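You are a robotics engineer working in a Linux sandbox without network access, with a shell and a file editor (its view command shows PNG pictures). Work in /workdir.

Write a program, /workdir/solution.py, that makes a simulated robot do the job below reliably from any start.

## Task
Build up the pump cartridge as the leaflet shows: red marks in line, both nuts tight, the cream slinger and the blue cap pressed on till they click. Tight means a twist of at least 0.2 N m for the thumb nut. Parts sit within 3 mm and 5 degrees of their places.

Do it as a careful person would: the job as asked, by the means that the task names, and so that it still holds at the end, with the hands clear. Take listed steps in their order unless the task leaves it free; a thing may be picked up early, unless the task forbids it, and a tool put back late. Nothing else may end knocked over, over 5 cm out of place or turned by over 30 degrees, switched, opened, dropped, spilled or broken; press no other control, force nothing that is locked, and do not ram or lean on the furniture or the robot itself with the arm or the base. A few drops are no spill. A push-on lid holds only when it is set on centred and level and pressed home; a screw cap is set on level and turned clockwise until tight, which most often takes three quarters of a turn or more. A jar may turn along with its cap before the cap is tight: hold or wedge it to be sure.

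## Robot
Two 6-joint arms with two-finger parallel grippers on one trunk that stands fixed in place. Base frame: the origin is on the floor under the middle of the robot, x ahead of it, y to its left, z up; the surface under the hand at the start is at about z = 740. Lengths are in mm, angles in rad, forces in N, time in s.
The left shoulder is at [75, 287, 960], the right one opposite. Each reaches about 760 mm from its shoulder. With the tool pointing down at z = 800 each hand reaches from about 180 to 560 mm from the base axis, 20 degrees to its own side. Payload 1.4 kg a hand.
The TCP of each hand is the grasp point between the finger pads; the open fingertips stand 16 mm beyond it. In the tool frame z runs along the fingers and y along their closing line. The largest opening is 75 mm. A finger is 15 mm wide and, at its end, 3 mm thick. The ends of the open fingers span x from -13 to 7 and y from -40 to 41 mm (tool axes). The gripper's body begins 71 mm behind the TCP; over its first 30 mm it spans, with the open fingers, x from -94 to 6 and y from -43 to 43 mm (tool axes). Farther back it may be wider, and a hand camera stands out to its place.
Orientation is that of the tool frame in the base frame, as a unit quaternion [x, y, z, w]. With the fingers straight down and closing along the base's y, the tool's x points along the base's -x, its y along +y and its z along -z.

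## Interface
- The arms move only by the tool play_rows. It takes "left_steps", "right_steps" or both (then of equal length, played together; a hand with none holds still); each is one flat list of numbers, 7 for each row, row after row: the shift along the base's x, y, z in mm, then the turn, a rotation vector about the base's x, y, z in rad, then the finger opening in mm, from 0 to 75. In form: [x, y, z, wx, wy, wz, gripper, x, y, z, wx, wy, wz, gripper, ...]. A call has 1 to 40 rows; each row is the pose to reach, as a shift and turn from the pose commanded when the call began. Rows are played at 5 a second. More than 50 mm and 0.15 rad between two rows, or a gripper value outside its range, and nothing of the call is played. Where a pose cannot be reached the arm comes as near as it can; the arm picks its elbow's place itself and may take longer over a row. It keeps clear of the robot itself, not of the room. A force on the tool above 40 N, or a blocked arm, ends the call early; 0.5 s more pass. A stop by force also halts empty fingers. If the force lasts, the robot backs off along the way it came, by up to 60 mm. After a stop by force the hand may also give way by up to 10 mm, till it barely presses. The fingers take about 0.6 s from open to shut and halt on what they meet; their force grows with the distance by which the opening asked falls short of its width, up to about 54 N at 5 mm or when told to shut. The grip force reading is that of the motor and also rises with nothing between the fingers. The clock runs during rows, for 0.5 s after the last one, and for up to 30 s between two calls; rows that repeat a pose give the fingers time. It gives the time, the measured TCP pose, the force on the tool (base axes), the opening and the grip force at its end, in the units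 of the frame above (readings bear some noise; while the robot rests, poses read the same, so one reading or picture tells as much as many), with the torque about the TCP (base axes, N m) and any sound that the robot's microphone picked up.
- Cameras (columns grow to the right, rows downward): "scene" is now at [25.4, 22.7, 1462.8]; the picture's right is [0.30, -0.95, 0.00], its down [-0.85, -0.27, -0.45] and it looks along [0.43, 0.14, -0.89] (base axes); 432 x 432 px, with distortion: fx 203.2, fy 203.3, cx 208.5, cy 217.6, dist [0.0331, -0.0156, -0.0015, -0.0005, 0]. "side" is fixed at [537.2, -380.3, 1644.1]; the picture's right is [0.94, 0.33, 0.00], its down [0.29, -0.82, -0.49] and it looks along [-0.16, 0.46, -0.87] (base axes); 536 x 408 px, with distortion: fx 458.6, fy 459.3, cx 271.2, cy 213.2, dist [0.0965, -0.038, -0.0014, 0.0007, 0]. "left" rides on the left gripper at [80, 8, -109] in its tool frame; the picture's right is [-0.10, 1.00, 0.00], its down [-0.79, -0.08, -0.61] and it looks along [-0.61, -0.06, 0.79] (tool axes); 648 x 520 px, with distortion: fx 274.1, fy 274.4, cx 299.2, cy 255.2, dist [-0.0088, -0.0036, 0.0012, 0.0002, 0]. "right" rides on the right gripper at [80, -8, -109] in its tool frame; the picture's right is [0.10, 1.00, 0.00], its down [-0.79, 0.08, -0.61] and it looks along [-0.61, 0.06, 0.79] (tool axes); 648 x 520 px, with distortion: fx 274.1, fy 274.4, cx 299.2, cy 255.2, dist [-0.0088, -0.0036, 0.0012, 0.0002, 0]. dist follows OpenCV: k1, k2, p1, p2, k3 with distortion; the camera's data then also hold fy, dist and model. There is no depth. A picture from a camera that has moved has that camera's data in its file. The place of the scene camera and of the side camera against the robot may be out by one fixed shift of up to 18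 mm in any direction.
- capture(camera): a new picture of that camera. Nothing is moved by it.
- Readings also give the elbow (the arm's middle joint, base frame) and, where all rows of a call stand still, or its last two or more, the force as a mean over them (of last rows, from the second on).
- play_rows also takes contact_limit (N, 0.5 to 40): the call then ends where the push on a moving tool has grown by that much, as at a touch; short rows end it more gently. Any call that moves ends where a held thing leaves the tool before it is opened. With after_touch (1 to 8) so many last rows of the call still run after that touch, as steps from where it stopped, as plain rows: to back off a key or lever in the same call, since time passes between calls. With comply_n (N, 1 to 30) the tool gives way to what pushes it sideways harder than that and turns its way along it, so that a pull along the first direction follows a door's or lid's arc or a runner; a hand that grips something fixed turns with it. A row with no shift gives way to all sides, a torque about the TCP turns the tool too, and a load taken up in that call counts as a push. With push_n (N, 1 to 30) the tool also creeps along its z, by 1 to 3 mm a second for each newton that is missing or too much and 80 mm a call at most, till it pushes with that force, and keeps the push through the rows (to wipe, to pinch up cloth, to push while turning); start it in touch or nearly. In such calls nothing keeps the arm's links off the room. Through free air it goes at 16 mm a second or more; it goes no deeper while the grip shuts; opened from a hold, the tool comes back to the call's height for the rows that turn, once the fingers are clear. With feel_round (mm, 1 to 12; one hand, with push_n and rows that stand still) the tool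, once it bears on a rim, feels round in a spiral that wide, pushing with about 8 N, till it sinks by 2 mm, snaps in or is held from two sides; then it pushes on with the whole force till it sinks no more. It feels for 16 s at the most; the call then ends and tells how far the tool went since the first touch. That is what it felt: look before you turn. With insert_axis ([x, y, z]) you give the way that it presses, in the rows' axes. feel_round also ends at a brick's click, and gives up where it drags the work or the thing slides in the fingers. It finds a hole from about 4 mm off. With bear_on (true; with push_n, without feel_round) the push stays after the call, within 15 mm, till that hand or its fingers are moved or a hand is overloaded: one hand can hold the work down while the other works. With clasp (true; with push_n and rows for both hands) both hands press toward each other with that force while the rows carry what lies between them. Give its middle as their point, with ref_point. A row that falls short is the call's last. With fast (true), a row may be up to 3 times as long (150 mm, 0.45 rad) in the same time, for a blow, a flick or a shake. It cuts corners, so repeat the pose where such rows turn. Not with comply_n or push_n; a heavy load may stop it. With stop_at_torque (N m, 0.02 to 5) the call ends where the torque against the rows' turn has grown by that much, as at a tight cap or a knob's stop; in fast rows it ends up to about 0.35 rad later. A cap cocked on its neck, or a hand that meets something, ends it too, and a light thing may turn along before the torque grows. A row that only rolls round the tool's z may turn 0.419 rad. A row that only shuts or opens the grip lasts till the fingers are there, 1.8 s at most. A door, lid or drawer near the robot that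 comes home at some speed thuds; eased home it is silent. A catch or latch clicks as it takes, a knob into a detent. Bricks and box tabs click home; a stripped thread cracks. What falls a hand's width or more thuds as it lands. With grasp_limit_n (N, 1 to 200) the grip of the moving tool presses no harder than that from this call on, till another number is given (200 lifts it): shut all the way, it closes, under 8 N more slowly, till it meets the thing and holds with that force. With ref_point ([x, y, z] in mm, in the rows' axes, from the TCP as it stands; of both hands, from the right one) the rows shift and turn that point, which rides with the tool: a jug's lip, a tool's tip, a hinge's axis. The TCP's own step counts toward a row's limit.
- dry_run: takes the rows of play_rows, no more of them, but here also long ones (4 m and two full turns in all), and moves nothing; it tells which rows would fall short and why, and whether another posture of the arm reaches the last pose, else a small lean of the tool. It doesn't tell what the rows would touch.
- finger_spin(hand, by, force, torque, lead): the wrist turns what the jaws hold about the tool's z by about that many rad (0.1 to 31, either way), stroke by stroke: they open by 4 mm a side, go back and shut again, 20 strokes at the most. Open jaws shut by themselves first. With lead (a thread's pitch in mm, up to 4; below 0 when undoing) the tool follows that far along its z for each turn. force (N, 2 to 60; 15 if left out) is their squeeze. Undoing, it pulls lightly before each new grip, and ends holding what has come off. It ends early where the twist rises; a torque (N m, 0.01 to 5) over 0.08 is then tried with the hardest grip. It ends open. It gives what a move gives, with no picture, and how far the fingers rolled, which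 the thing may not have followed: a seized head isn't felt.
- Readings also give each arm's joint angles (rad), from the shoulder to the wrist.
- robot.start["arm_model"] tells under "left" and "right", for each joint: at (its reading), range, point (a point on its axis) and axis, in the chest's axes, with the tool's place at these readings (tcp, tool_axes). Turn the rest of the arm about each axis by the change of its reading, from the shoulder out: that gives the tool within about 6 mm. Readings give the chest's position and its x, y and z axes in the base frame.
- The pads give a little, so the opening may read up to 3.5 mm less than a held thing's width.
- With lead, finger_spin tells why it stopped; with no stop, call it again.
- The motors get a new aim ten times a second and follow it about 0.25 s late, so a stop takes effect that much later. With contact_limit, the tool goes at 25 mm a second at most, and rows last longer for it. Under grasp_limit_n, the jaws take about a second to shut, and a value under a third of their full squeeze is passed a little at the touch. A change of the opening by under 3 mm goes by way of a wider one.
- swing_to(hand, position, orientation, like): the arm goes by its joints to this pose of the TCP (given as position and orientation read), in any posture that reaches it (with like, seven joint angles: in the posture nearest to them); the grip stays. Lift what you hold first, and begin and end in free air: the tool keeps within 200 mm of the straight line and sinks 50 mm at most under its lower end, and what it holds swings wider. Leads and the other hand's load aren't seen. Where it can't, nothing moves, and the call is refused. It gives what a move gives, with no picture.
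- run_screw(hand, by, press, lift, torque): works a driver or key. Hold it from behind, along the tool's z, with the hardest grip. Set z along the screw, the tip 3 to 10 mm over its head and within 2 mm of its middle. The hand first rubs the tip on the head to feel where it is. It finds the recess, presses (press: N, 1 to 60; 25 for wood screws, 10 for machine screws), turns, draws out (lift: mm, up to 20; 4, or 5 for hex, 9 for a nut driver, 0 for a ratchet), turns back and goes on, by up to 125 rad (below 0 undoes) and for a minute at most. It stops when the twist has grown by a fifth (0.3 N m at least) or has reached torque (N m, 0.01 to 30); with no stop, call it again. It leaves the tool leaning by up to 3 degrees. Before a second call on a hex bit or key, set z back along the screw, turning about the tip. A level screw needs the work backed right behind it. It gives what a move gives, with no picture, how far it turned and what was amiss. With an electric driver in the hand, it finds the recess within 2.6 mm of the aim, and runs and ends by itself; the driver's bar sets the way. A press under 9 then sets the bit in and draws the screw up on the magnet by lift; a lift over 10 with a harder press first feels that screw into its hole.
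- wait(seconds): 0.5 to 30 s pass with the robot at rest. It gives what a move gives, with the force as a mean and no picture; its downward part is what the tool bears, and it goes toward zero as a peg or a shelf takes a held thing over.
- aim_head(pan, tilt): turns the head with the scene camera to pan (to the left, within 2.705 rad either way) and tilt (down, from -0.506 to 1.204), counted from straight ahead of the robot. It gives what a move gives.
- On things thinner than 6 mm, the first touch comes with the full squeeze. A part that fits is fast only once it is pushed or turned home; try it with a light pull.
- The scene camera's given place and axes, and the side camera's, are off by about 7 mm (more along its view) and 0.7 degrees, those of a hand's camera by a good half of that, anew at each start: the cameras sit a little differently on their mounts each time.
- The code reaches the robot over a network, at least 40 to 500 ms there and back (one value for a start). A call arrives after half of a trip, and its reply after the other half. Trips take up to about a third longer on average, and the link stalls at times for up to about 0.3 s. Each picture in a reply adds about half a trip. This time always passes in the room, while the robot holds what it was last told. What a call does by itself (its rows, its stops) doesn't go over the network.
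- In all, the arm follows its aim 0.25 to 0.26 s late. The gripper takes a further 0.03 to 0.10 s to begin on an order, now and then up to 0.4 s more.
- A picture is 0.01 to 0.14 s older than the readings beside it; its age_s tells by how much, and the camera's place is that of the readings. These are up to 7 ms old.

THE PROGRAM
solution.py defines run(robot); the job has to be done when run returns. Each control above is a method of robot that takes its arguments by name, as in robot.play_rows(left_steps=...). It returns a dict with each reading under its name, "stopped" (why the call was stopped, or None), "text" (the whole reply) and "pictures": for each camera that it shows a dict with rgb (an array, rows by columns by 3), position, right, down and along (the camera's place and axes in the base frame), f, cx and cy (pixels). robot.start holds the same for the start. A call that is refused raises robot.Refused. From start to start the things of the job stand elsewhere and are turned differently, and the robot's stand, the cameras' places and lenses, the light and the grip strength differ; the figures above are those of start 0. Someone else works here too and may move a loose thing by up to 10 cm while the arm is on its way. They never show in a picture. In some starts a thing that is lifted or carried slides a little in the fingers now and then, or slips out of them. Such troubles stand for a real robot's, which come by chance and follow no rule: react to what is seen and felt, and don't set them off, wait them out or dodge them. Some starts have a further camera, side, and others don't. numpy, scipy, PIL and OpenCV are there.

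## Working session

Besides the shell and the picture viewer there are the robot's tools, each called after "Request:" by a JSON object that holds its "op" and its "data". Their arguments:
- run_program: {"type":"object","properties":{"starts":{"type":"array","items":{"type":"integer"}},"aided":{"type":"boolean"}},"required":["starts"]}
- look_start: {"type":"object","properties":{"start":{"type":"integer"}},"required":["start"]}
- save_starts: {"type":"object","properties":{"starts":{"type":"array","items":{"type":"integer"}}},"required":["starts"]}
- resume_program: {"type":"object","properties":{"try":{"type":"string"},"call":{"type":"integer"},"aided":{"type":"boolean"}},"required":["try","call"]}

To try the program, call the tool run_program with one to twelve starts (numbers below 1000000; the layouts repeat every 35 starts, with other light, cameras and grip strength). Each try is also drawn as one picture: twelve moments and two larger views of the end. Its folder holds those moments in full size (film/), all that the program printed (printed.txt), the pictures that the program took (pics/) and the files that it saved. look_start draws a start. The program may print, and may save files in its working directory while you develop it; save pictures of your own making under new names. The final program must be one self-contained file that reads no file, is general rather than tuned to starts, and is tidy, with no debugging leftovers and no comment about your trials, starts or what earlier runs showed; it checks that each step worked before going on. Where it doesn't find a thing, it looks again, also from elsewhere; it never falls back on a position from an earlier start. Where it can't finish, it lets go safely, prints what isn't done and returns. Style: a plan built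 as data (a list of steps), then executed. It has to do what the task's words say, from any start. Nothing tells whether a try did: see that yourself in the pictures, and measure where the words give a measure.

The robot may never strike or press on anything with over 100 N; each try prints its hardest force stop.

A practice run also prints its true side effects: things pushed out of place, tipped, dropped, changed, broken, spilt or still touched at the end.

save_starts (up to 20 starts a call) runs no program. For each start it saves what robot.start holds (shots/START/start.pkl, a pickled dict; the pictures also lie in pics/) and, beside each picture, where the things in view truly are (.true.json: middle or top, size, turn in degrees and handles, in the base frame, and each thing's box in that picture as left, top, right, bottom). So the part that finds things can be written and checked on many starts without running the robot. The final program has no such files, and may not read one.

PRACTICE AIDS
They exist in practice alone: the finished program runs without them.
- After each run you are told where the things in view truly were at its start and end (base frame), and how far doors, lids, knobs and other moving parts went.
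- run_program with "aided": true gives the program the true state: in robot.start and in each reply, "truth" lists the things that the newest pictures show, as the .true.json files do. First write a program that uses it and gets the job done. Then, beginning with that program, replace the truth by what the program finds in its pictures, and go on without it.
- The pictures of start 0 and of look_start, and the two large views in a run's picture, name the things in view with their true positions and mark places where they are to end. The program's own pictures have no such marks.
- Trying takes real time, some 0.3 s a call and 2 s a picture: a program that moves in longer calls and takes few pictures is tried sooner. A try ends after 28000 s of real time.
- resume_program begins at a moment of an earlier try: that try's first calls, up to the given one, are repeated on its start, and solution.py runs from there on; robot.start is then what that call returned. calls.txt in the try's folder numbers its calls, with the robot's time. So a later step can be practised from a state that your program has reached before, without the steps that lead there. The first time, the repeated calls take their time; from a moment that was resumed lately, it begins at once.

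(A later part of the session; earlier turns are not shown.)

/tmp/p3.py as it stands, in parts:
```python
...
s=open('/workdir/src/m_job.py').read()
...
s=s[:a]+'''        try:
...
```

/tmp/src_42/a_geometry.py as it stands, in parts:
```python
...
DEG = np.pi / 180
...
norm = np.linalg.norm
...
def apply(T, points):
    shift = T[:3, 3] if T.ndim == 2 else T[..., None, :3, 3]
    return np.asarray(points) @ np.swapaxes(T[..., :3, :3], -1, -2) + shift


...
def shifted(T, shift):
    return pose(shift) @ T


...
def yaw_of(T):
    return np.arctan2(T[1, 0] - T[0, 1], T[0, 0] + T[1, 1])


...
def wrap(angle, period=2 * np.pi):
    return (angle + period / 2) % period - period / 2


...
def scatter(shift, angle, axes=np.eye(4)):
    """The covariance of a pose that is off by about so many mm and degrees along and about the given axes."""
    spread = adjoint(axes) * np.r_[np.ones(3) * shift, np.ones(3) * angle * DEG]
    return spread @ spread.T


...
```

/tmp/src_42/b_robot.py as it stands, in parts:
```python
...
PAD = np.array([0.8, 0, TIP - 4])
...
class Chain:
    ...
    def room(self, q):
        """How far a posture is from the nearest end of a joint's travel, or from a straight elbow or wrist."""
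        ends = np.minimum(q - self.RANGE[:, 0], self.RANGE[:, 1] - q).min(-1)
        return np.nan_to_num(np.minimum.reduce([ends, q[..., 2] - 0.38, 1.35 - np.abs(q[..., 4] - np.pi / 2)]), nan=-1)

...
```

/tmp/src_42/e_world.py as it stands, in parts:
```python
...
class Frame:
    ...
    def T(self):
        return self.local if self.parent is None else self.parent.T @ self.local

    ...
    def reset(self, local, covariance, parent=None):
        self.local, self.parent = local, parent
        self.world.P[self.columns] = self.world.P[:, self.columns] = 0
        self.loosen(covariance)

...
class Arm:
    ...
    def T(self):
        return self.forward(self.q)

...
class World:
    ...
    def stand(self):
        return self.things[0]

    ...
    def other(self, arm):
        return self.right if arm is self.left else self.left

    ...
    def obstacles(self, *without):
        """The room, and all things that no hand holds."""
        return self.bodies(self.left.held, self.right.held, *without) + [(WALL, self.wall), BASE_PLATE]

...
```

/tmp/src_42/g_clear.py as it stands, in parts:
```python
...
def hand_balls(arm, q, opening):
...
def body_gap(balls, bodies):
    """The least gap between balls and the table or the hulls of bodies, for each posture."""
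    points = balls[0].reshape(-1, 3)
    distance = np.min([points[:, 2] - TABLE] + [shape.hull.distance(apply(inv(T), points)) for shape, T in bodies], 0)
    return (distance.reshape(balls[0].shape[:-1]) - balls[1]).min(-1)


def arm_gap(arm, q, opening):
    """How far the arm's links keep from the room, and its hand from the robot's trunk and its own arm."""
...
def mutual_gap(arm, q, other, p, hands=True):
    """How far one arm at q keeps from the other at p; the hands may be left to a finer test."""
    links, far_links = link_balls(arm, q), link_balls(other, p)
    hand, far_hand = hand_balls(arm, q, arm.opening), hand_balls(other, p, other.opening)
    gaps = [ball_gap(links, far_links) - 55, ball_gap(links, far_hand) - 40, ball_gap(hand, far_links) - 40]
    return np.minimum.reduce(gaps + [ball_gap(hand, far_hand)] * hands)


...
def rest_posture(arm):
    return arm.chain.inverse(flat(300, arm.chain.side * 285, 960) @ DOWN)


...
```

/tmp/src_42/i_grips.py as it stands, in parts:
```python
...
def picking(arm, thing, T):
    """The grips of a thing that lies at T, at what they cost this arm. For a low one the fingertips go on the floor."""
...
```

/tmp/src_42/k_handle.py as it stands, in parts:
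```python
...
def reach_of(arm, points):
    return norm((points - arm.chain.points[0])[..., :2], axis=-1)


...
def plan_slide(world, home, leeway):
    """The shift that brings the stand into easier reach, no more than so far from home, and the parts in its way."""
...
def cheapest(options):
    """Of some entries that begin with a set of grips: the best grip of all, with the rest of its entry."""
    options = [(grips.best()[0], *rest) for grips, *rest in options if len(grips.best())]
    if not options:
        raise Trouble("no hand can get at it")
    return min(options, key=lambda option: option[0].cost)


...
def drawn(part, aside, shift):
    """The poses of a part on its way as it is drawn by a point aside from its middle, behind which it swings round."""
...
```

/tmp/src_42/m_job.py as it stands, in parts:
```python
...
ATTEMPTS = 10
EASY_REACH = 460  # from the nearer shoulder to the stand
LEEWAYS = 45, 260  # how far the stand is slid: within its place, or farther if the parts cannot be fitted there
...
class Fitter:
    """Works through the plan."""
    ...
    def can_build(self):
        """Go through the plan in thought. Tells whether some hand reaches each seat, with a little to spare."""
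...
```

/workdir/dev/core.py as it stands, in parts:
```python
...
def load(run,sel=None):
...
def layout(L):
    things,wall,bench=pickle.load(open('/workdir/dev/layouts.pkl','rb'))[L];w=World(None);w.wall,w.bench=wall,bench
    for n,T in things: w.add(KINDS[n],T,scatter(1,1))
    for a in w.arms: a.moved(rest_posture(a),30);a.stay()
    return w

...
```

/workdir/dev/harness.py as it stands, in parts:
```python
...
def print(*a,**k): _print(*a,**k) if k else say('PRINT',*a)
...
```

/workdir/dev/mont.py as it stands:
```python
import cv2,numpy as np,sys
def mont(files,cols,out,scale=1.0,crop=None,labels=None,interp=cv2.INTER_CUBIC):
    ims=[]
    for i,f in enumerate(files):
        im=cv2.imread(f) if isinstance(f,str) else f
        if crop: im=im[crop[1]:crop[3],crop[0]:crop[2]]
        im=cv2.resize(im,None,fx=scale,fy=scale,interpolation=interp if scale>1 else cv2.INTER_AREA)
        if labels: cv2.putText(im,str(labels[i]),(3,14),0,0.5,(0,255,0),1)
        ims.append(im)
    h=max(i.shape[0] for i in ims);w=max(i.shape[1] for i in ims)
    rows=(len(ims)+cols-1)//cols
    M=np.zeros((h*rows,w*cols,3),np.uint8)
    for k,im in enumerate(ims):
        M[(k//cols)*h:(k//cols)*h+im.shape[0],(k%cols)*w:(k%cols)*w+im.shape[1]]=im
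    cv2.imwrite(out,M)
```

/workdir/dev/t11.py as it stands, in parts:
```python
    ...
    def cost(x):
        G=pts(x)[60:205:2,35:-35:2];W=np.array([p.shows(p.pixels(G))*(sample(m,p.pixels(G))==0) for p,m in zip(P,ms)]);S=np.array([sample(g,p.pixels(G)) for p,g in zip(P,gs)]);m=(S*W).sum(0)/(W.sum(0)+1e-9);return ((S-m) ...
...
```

View /workdir/v/a.png

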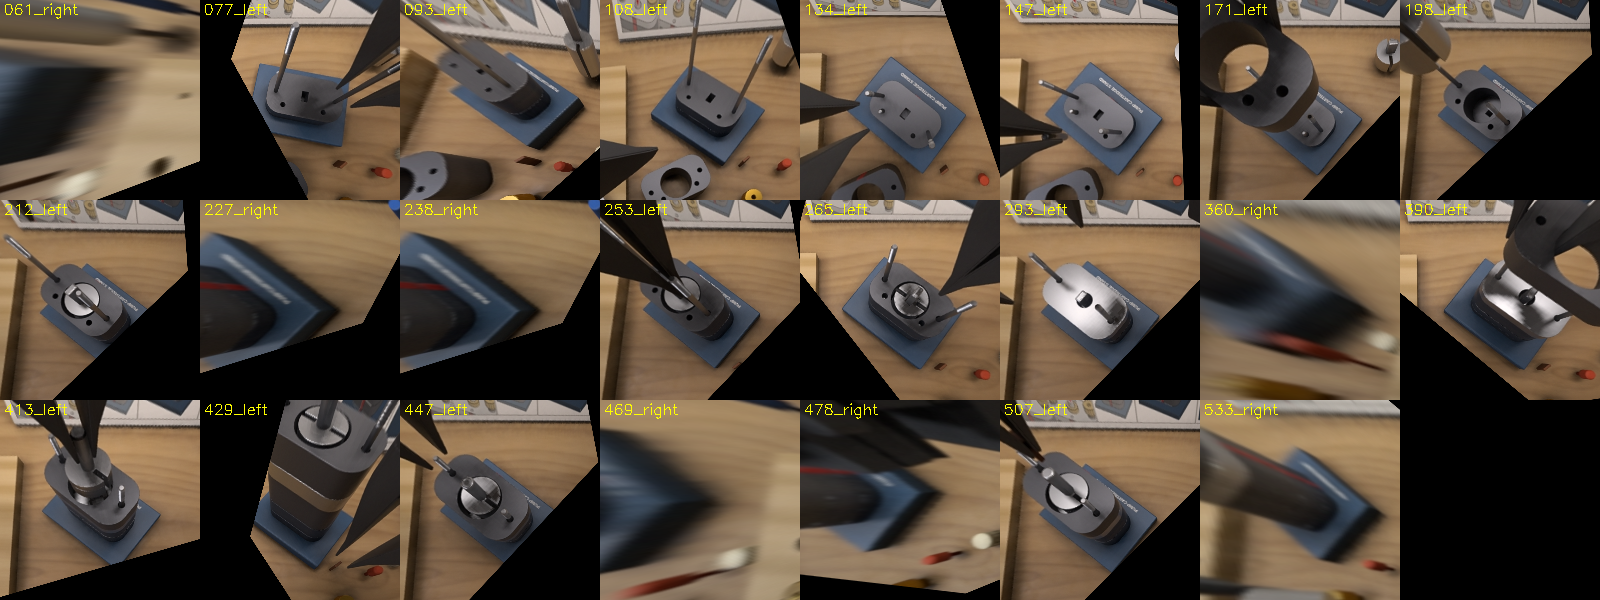

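```bash
cd /workdir; grep -H "!! play_rows.*blocked" runs/03[3-9]*/log.txt runs/04*/log.txt | sed 's/; the commanded.*//' | cut -c1-170; cat > dev/t82.py <<'E'
from core import *
import re
for lg in sorted(glob.glob('/workdir/runs/03[4-9]*/log.txt')+glob.glob('/workdir/runs/04*/log.txt')):
  for l in open(lg):
    if '!! play_rows' in l and 'blocked' in l:
        n=int(l.split()[0]);f=lg[:-7]+f'stop_{n:04d}.pkl'
        try: s,g,P=pickle.load(open(f,'rb'))
        except Exception as e: print(f,e);continue
        o=s.world.other(s);P=np.array(P);k=norm(P-s.q,axis=1).argmin()
        print(f[14:],s.name,'outside' in l,'held',s.held and s.held.kind.name,'tcp',s.T[:3,3].round(),'q',s.q,'row',k,len(P),'F',s.force)
        print('     to',P[-1],'gaps',round(float(arm_gap(s,s.q,s.opening))),round(float(mutual_gap(s,s.q,o,o.q))),round(float(body_gap(hand_balls(s,s.q,s.opening),s.world.obstacles()))),'room',round(float(s.room(s.q)),2))
E
cd dev; python t82.py
```

```text
runs/034_start216/log.txt: 646 !! play_rows stopped in row 14 (right hand): the arm was blocked (hand on something outside)
runs/034_start216/log.txt: 659 !! play_rows stopped in row 14 (right hand): the arm was blocked (hand on something outside)
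runs/039_start246/log.txt: 109 !! play_rows stopped in row 3 (left hand): the arm was blocked
runs/039_start248/log.txt: 104 !! play_rows stopped in row 3 (left hand): the arm was blocked
runs/039_start249/log.txt: 104 !! play_rows stopped in row 3 (right hand): the arm was blocked
runs/039_start249/log.txt: 126 !! play_rows stopped in row 3 (left hand): the arm was blocked
runs/039_start249/log.txt: 147 !! play_rows stopped in row 3 (left hand): the arm was blocked
runs/039_start249/log.txt: 386 !! play_rows stopped in row 3 (right hand): the arm was blocked
runs/039_start249/log.txt: 410 !! play_rows stopped in row 3 (right hand): the arm was blocked
runs/039_start252/log.txt:  87 !! play_rows stopped in row 3 (left hand): the arm was blocked
runs/039_start252/log.txt: 108 !! play_rows stopped in row 3 (left hand): the arm was blocked
runs/039_start252/log.txt: 126 !! play_rows stopped in row 3 (left hand): the arm was blocked
runs/039_start252/log.txt: 144 !! play_rows stopped in row 3 (left hand): the arm was blocked
runs/039_start254/log.txt:  63 !! play_rows stopped in row 3 (left hand): the arm was blocked
runs/039_start254/log.txt: 287 !! play_rows stopped in row 3 (right hand): the arm was blocked
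runs/039_start256/log.txt:  70 !! play_rows stopped in row 3 (left hand): the arm was blocked
runs/039_start259/log.txt:  69 !! play_rows stopped in row 3 (left hand): the arm was blocked
runs/039_start259/log.txt: 110 !! play_rows stopped in row 3 (left hand): the arm was blocked
runs/039_start259/log.txt: 320 !! play_rows stopped in row 3 (right hand): the arm was blocked
runs/039_start259/log.txt: 391 !! play_rows stopped in row 3 (right hand): the arm was blocked
runs/039_start264/log.txt: 100 !! play_rows stopped in row 3 (right hand): the arm was blocked
runs/040_start284/log.txt: 115 !! play_rows stopped in row 2 (right hand): the arm was blocked
runs/040_start284/log.txt: 148 !! play_rows stopped in row 2 (right hand): the arm was blocked
runs/040_start287/log.txt: 122 !! play_rows stopped in row 2 (left hand): the arm was blocked
runs/040_start287/log.txt: 305 !! play_rows stopped in row 8 (left hand): the arm was blocked (hand on something outside)
runs/040_start299/log.txt:  68 !! play_rows stopped in row 2 (right hand): the arm was blocked
runs/041_start334/log.txt:  94 !! play_rows stopped in row 10 (right hand): the arm was blocked
034_start216/stop_0646.pkl right True held blue cap tcp [491. 192. 850.] q [ 0.77  1.03  1.06  0.1   1.2  -0.21] row 0 13 F [-0.3 -1.5  1.5]
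     to [ 0.77  1.04  1.06  0.11  1.2  -0.21] gaps 101 23 -25 room 0.68
034_start216/stop_0659.pkl right True held blue cap tcp [489. 193. 850.] q [ 0.83  1.    1.15  0.02  1.47 -0.02] row 0 13 F [-1.1 -1.3  1.9]
     to [ 0.83  1.    1.15  0.02  1.46 -0.03] gaps 94 87 -25 room 0.77
039_start246/stop_0109.pkl left False held stand tcp [443. 115. 771.] q [ 0.36  0.55  2.35 -0.63  1.23 -0.3 ] row 0 3 F [-0.4  3.6  2.9]
     to [ 0.38  0.54  2.36 -0.61  1.2  -0.33] gaps 68 303 -7 room 0.71
039_start248/stop_0104.pkl left False held stand tcp [440. 183. 771.] q [ 0.22  0.49  2.49 -0.73  1.28 -0.3 ] row 0 3 F [1.7 3.1 0.3]
     to [ 0.24  0.48  2.49 -0.71  1.25 -0.33] gaps 69 137 -6 room 0.57
039_start249/stop_0104.pkl right False held stand tcp [574.  77. 771.] q [ 0.57  1.14  1.11  0.01  1.13 -0.4 ] row 0 3 F [-1.7 -2.3  0.4]
     to [ 0.58  1.13  1.11  0.07  1.12 -0.44] gaps 71 97 -15 room 0.64
039_start249/stop_0126.pkl left False held stand tcp [518.  74. 798.] q [ 0.46  0.84  1.38  0.48  1.47 -0.34] row 0 3 F [-1.3  2.6  3.5]
     to [ 0.48  0.83  1.38  0.51  1.48 -0.33] gaps 91 218 -8 room 0.94
039_start249/stop_0147.pkl left False held stand tcp [466.  67. 800.] q [ 0.54  0.77  1.46  0.6   1.43 -0.63] row 0 3 F [0.1 1.7 2.2]
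     to [ 0.54  0.77  1.46  0.65  1.46 -0.64] gaps 91 189 -8 room 0.87
039_start249/stop_0386.pkl right False held stand tcp [421.  54. 792.] q [0.95 0.76 1.66 0.15 2.22 0.8 ] row 0 3 F [-0.5  2.3 -1.2]
     to [0.94 0.77 1.67 0.04 2.21 0.71] gaps 79 62 -30 room 0.7
039_start249/stop_0410.pkl right False held stand tcp [432.  53. 792.] q [0.93 0.76 1.67 0.08 2.21 0.73] row 0 3 F [-1.3  3.2 -1.1]
     to [ 0.93  0.77  1.69 -0.04  2.2   0.64] gaps 80 58 -30 room 0.71
039_start252/stop_0087.pkl left False held stand tcp [590. 126. 796.] q [ 0.28  0.94  1.31  0.3   1.42 -0.11] row 0 3 F [ 2.6 -0.9  0.6]
     to [ 0.29  0.93  1.31  0.32  1.41 -0.12] gaps 75 248 -7 room 0.93
039_start252/stop_0108.pkl left False held stand tcp [553. 115. 771.] q [ 0.18  1.02  1.3   0.47  0.79 -0.9 ] row 0 3 F [ 1.3 -1.4  0.5]
     to [ 0.19  1.02  1.29  0.5   0.78 -0.94] gaps 50 329 -6 room 0.57
039_start252/stop_0126.pkl left False held stand tcp [528. 115. 772.] q [ 0.19  0.91  1.53  0.29  0.81 -0.82] row 0 3 F [4.  0.8 1.2]
     to [ 0.2   0.9   1.53  0.34  0.8  -0.88] gaps 50 320 -7 room 0.59
039_start252/stop_0144.pkl left False held stand tcp [513. 113. 772.] q [ 0.2   0.85  1.66  0.17  0.84 -0.76] row 0 3 F [ 2.7 -1.8 -0.2]
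     to [ 0.22  0.83  1.68  0.2   0.83 -0.79] gaps 50 312 -8 room 0.62
039_start254/stop_0063.pkl left False held stand tcp [450.  26. 798.] q [ 0.6   0.89  1.28  0.75  1.38 -0.64] row 0 3 F [0.7 0.4 1.8]
     to [ 0.61  0.89  1.27  0.8   1.4  -0.66] gaps 84 178 -8 room 0.78
039_start254/stop_0287.pkl right False held stand tcp [429.  22. 793.] q [ 0.83  0.67  1.82 -0.02  1.99  0.43] row 0 3 F [ 0.4  1.9 -3.5]
     to [ 0.85  0.68  1.84 -0.07  2.03  0.44] gaps 73 103 -30 room 0.93
039_start256/stop_0070.pkl left False held stand tcp [481. 179. 797.] q [ 0.31  0.83  1.38  0.8   1.49 -0.58] row 0 3 F [1.5 0.6 3.4]
     to [ 0.32  0.83  1.38  0.84  1.5  -0.59] gaps 84 292 -8 room 0.73
039_start259/stop_0069.pkl left False held stand tcp [554.  78. 796.] q [ 0.41  0.99  1.11  0.6   1.54 -0.01] row 0 3 F [-2.2  1.2  2.3]
     to [ 0.42  0.99  1.1   0.65  1.53 -0.01] gaps 84 77 -9 room 0.73
039_start259/stop_0110.pkl left False held stand tcp [468.  71. 800.] q [ 0.5   0.92  1.21  0.83  1.51 -0.13] row 0 3 F [0.5 0.1 1.1]
     to [ 0.51  0.92  1.2   0.88  1.52 -0.13] gaps 87 220 -9 room 0.7
039_start259/stop_0320.pkl right False held stand tcp [522.  69. 790.] q [0.82 1.1  1.1  0.32 2.32 0.79] row 0 3 F [-4.1 -4.1  0.7]
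     to [0.83 1.11 1.1  0.26 2.32 0.74] gaps 67 198 -30 room 0.6
039_start259/stop_0391.pkl right False held stand tcp [569.  68. 792.] q [0.75 1.14 1.1  0.07 2.21 0.54] row 0 3 F [-3.8 -2.2 -0.6]
     to [0.76 1.15 1.1  0.02 2.23 0.52] gaps 67 87 -30 room 0.7
039_start264/stop_0100.pkl right False held stand tcp [496.  75. 772.] q [ 0.68  0.92  1.6  -0.27  1.42 -0.15] row 0 3 F [ 2.1  0.7 -0.4]
     to [ 0.68  0.9   1.6  -0.22  1.39 -0.17] gaps 63 318 -8 room 1.14
040_start284/stop_0115.pkl right False held stand tcp [562.  78. 772.] q [ 0.58  1.1   1.17 -0.    1.14 -0.4 ] row 0 2 F [-0.7 -1.7 -0.6]
     to [ 0.59  1.09  1.17  0.03  1.13 -0.43] gaps 74 195 -12 room 0.71
040_start284/stop_0148.pkl right False held stand tcp [466.  74. 771.] q [ 0.7   0.83  1.75 -0.35  1.28 -0.27] row 0 2 F [ 0.8 -1.   0.9]
     to [ 0.71  0.82  1.74 -0.32  1.24 -0.3 ] gaps 73 167 -6 room 1.04
040_start287/stop_0122.pkl left False held stand tcp [415. 129. 773.] q [ 0.24  0.56  2.25 -0.23  0.94 -0.59] row 0 2 F [ 2.9 -1.1  0.3]
     to [ 0.25  0.57  2.23 -0.18  0.91 -0.64] gaps 48 41 -6 room 0.72
040_start287/stop_0305.pkl left True held None tcp [698. 405. 766.] q [-0.14  1.19  1.15 -0.06  1.87  1.15] row 7 8 F [ 1.9 -0.1 -0.5]
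     to [-0.15  1.18  1.16 -0.    1.87  1.13] gaps 31 449 -17 room 0.77
040_start299/stop_0068.pkl right False held stand tcp [540.  95. 770.] q [ 0.66  1.09  1.22 -0.01  1.4  -0.18] row 0 2 F [ 0.7 -1.1  1.4]
     to [ 0.68  1.09  1.23 -0.03  1.39 -0.17] gaps 62 182 -8 room 0.84
041_start334/stop_0094.pkl right False held stand tcp [534. 101. 771.] q [ 0.68  1.08  1.23 -0.01  1.46 -0.13] row 7 9 F [ 1.  -0.5 -1. ]
     to [ 0.72  1.08  1.23 -0.04  1.42 -0.14] gaps 63 179 -9 room 0.85
```

```bash
cd /workdir/dev; cat stub.py x1.py mock.py; ls x*.py
```

```text
import sys;sys.path.insert(0,'/workdir/dev')
import core
for f in ('harness','x1'): exec(compile(open(f'/workdir/dev/{f}.py').read(),f'/workdir/dev/{f}.py','exec'),core.__dict__)
run=core.run
ATTEMPTS=4;LIMIT[0]=4200
def main(robot):
    f=Fitter(robot);w=f.world
    f.persist(f.survey);say('found',len(w.things));checkpoint(f,'survey')
    for leeway in LEEWAYS:
        try: f.persist(f.bring_stand_near,leeway)
        except Trouble as e: say('GAVE UP stand',e)
        ok=f.can_build();say('CAN BUILD',leeway,ok,[round(reach_of(a,w.stand.centre)) for a in w.arms])
        if ok: break
    checkpoint(f,'stand')
    for k,st in enumerate(PLAN):
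        try:
            if st.on is STAND or any(t.fitted for t in w.all(st.on)): f.persist(f.carry_out,st)
        except TimeUp: raise
        except Exception as e:
            say('GAVE UP',st.kind.name,repr(e))
            if not isinstance(e,Trouble): traceback.print_exc(file=LOG)
            if st.kind in PLATES: break
            with suppress(Trouble): f.recover()
        checkpoint(f,f'{k+1} {st.kind.name}')
    f.persist(f.leave)
    for p in range(2):
        by_nearness(w,w.stand.centre)[0].look_at(ring(w.stand.centre+40*Z,100),(25,65)[p]);say('END',[(t['name'].split()[-1],) for t in TRUTH.get('now',[])].__len__(),truth(None))
run=guarded(main)
"""dev: a perfect robot without pictures, to shake out errors in the logic"""
import core,os,sys
os.makedirs('/tmp/mock',exist_ok=True);os.chdir('/tmp/mock')
exec('''
class R:
    Refused=KeyError
def play(s,postures,opening=None,**o):
    postures=np.array(postures)
    if np.isnan(postures).any(): raise Trouble("nan")
    s.aim(postures);CNT[0]+=1;CNT[1]+=len(postures)*.2+.8
    if opening is not None: s.asked=opening
    s.q=s.goal=postures[-1];s.opening=max(s.asked,W[0] if s.asked==0 else 0) if not s.held else s.width
    p=np.atleast_2d(s.push)[-1];s.torque=-1.1*p[3:]+(0,0,.5*('fast' not in o));s.world.clicks+=p[2]<-23
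    if 'stop_at_torque' in o: s.q=s.goal=postures[3];raise Stopped('torque grew')
Hand.play=play;W=[0];CNT=[0,0]
class Pic: pass
def look(s):
    p=Pic();p.arm=s;p.T=s.camera.T;return p
Hand.look=look
World.sight=lambda s,p,a,f,sh,least=0:Fit(f.T,0,60,100)
_c=close_on
def close_on(a,t,g): W[0]=g.width or g.opening-10;_c(a,t,g);W[0]=24;print(a.name[0]+str(round(g.width)),end=' ')
_lose=World.lose;GONE=[]
def lose(s,t):
    if t.kind is not STAND and t.parent is None and t.kind not in PLATES: t.local=raised(t.local,-gap_below(t.shape,t.T,s.bodies(t)))
    if t.kind is not STAND: print('LOSE',end=' ');s.things.remove(t);GONE.append(t)
World.lose=lose
def seek_lost(s):
    while GONE: s.world.things.append(GONE.pop())
Fitter.seek_lost=seek_lost
_p=Fitter.persist
def persist(s,*a):
    try: return _p(s,*a)
    except Trouble as e:
        if 'cannot be gripped' not in str(e): raise
        return _p(s,*a)
Fitter.persist=persist
Fitter.inspect=lambda *a:(.5,0);_st=Fitter.start_thread
def st_(s,a):
    try: _st(s,a)
    except Trouble as e:
        if 'catch' not in str(e): raise
Fitter.start_thread=st_;way_round=lambda *a:30
_w=Hand.way_to
def way_to(s,q,o=None):
    try: return _w(s,q,o)
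    except Trouble:
        o=s.world.other(s);print([(s.forward(x)[:3,3].round(),x,arm_gap(s,x,40).round(),mutual_gap(s,x,o,o.q).round(),body_gap(hand_balls(s,x,40),s.world.obstacles()).round()) for x in (s.goal,q)]);raise
Hand.way_to=way_to
def tr(n):
    g=globals()[n]
    def f(*a): print(n,end=' ');return g(*a)
    globals()[n]=f
for n in ('pass_on','set_down','slide_stand','improvised','drag'): tr(n)
_la=Hand.look_at
def look_at(s,pts,*a,**k):
    p=_la(s,pts,*a,**k)
    if p is None or norm(p.T[:3,3]-pts[0])>320: print('NOVIEW' if p is None else 'far',end=' ')
    return p
Hand.look_at=look_at
ATTEMPTS=1
for r in sys.argv[1:]:
    w=layout(int(r));f=Fitter.__new__(Fitter);f.world=w;f.placed={};w.lost=[];w.clicks=0;CNT[:]=0,0;t0=time.time()
    for a in w.arms: a.q=a.goal=rest_posture(a);a.opening=30;a.stay();a.width=0
    print('\\n##',r,int(r)%35,w.stand.centre.round(),end=' ')
    f.home=Frame(w,w.stand.T,scatter(0,0))
    for leeway in LEEWAYS:
        try: f.persist(f.bring_stand_near,leeway)
        except Trouble as e: print('GAVE UP',e,end=' ')
        ok=f.can_build();print('CAN',ok,[round(reach_of(a,w.stand.centre)) for a in w.arms],round(norm((w.stand.T-f.home.T)[:3,3])),end=' ')
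        if ok: break
    print(w.stand.centre.round(),end=' ')
    for k,st in enumerate(PLAN):
        if os.environ.get('SKIP'):
            t=([t for t in w.all(st.kind) if not t.fitted] or [w.add(st.kind,f.seat(st),scatter(1,1))])[0];t.reset(inv(w.stand.T)@f.seat(st),scatter(1,1),w.stand);t.fitted=True;continue
        if all(t.fitted for t in w.all(st.kind)): t=w.add(st.kind,f.seat(st),scatter(1,1));t.fitted=True;continue
        print(f'|{k+1}',end=' ')
        try: f.persist(f.carry_out,st)
        except Trouble as e:
            import traceback;print('GAVE UP',e,[(x.name,x.lineno) for x in traceback.extract_tb(e.__traceback__)][2:],end=' ')
            if st not in f.placed: t=w.holder.held if w.holder else [t for t in w.all(st.kind) if not t.fitted][0];t.reset(f.seat(st),scatter(1,1));t.fitted=True
            for a in w.arms: a.held=None;a.q=a.goal=rest_posture(a)
    f.persist(f.leave);print(np.round(CNT),round(time.time()-t0),flush=True)
''',core.__dict__)
x1.py
x2.py
x3.py
x_dry.py
x_full.py
```

```bash
cd /workdir/dev; cat > t83.py <<'E'
from core import *
for L in range(35):
    w=layout(L);f=Fitter.__new__(Fitter);f.world=w;f.placed={}
    for a in w.arms: a.q=a.goal=rest_posture(a);a.opening=30
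    r=[round(reach_of(a,w.stand.centre)) for a in w.arms]
    if min(r)<EASY_REACH: continue
    shift,parts=plan_slide(w,w.stand.T[:3,3],45);st=w.stand
    ok0=f.can_build()
    for p in parts: w.things.remove(p)
    opts=[(picking(a,st,st.T),a) for a in w.arms]
    for g,a in opts: g.cost+=picking(a,st,shifted(st.T,shift)).cost
    try: g,a=cheapest(opts)
    except Trouble: print(L,r,'no grip',ok0);continue
    aside=(apply(st.T@g.G,PAD)-st.centre)*(1,1,0)
    sw=wrap(yaw_of(drawn(st,aside,shift)[-1])-yaw_of(st.T),2*np.pi)/DEG
    blk=min(x.cost[x.width>10].min() for x,_ in opts)
    st.reset(shifted(st.T,shift),scatter(1,1))
    print(L,r,shift.round(),len(parts),a.name,g.width,round(g.cost,1),'block',round(blk,1),'swing',round(sw) if g.width<10 else '-','can',ok0,f.can_build(),flush=True)
E
python t83.py
```

```text
1 [544, 645] [-27.   5.   0.] 0 left 6.0 2.2 block 6.2 swing 21 can False True
3 [521, 679] [-19.  41.   0.] 0 left 60.0 1.3 block 1.3 swing - can False True
4 [575, 681] [-43.  12.   0.] 0 left 6.0 2.3 block 5.4 swing 39 can False False
5 [469, 707] [-39.  22.   0.] 0 left 60.0 1.3 block 1.3 swing - can True True
7 [614, 683] [-43.  12.   0.] 0 left 6.0 2.4 block inf swing 37 can False False
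9 [534, 572] [-41.  19.   0.] 0 left 60.0 1.3 block 1.3 swing - can False True
10 [480, 672] [-44.   8.   0.] 1 left 60.0 1.1 block 1.1 swing - can True True
11 [516, 681] [-37.  26.   0.] 0 left 60.0 1.3 block 1.3 swing - can True True
12 [483, 591] [-42.  15.   0.] 0 left 60.0 1.3 block 1.3 swing - can True True
14 [600, 671] [-23.  28.   0.] 0 left 60.0 1.3 block 1.3 swing - can False False
15 [551, 803] [-45.  -4.   0.] 1 left 60.0 1.3 block 1.3 swing - can False True
16 [460, 758] [ -5. -27.   0.] 0 left 60.0 1.1 block 1.1 swing - can True True
18 [548, 717] [-44.   8.   0.] 0 left 60.0 1.3 block 1.3 swing - can False True
19 [538, 656] [-29.  34.   0.] 0 left 60.0 1.2 block 1.2 swing - can False True
21 [495, 615] [-37.  26.   0.] 1 left 60.0 1.3 block 1.3 swing - can True True
27 [465, 678] [-44.  -8.   0.] 0 left 60.0 1.1 block 1.1 swing - can True True
29 [468, 513] [-19.  19.   0.] 0 left 6.0 2.0 block 4.8 swing -16 can True True
31 [551, 760] [-45.   0.   0.] 0 left 60.0 1.3 block 1.3 swing - can False True
Still running in the background as job /tmp/bash_jobs.1000/6c8be83efc82 (pid 16740).
```

```bash
tail -3 /tmp/bash_jobs.1000/6c8be83efc82/stdout; cat /tmp/bash_jobs.1000/6c8be83efc82/stderr; ps aux --sort=-%cpu | head -5 | cut -c1-200; free -m
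```

```text
27 [465, 678] [-44.  -8.   0.] 0 left 60.0 1.1 block 1.1 swing - can True True
29 [468, 513] [-19.  19.   0.] 0 left 6.0 2.0 block 4.8 swing -16 can True True
31 [551, 760] [-45.   0.   0.] 0 left 60.0 1.3 block 1.3 swing - can False True
USER       PID %CPU %MEM    VSZ   RSS TTY      STAT START   TIME COMMAND
root      4292  0.9  0.0      0     0 ?        I    Dec22   9:16 [kdamond.0]
root         1  0.6  0.4  70216 16324 ?        S<Ll Dec22   7:39 /process_api --firecracker-init --addr 0.0.0.0:2024 --max-ws-buffer-size 32768 --block-local-connections --log-vsock-port 5002 --contro
               total        used        free      shared  buff/cache   available
Mem:            3984         548        3211          13         521        3436
Swap:              0           0           0
```

```bash
kill -- -$(cat /tmp/bash_jobs.1000/6c8be83efc82/pid); cd /workdir; sed -i 's/^EASY_REACH = 460/EASY_REACH = 475/' src/m_job.py; grep -n "^EASY_REACH" src/m_job.py; sed -i 's/^ATTEMPTS=4;LIMIT\[0\]=4200/ATTEMPTS=7;LIMIT[0]=3600/' dev/x1.py; cp dev/stub.py solution.py; df -h /workdir | tail -1
```

```text
37:EASY_REACH = 475  # from the nearer shoulder to the stand
/dev/vda        252G   19G   63G  23% /
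```

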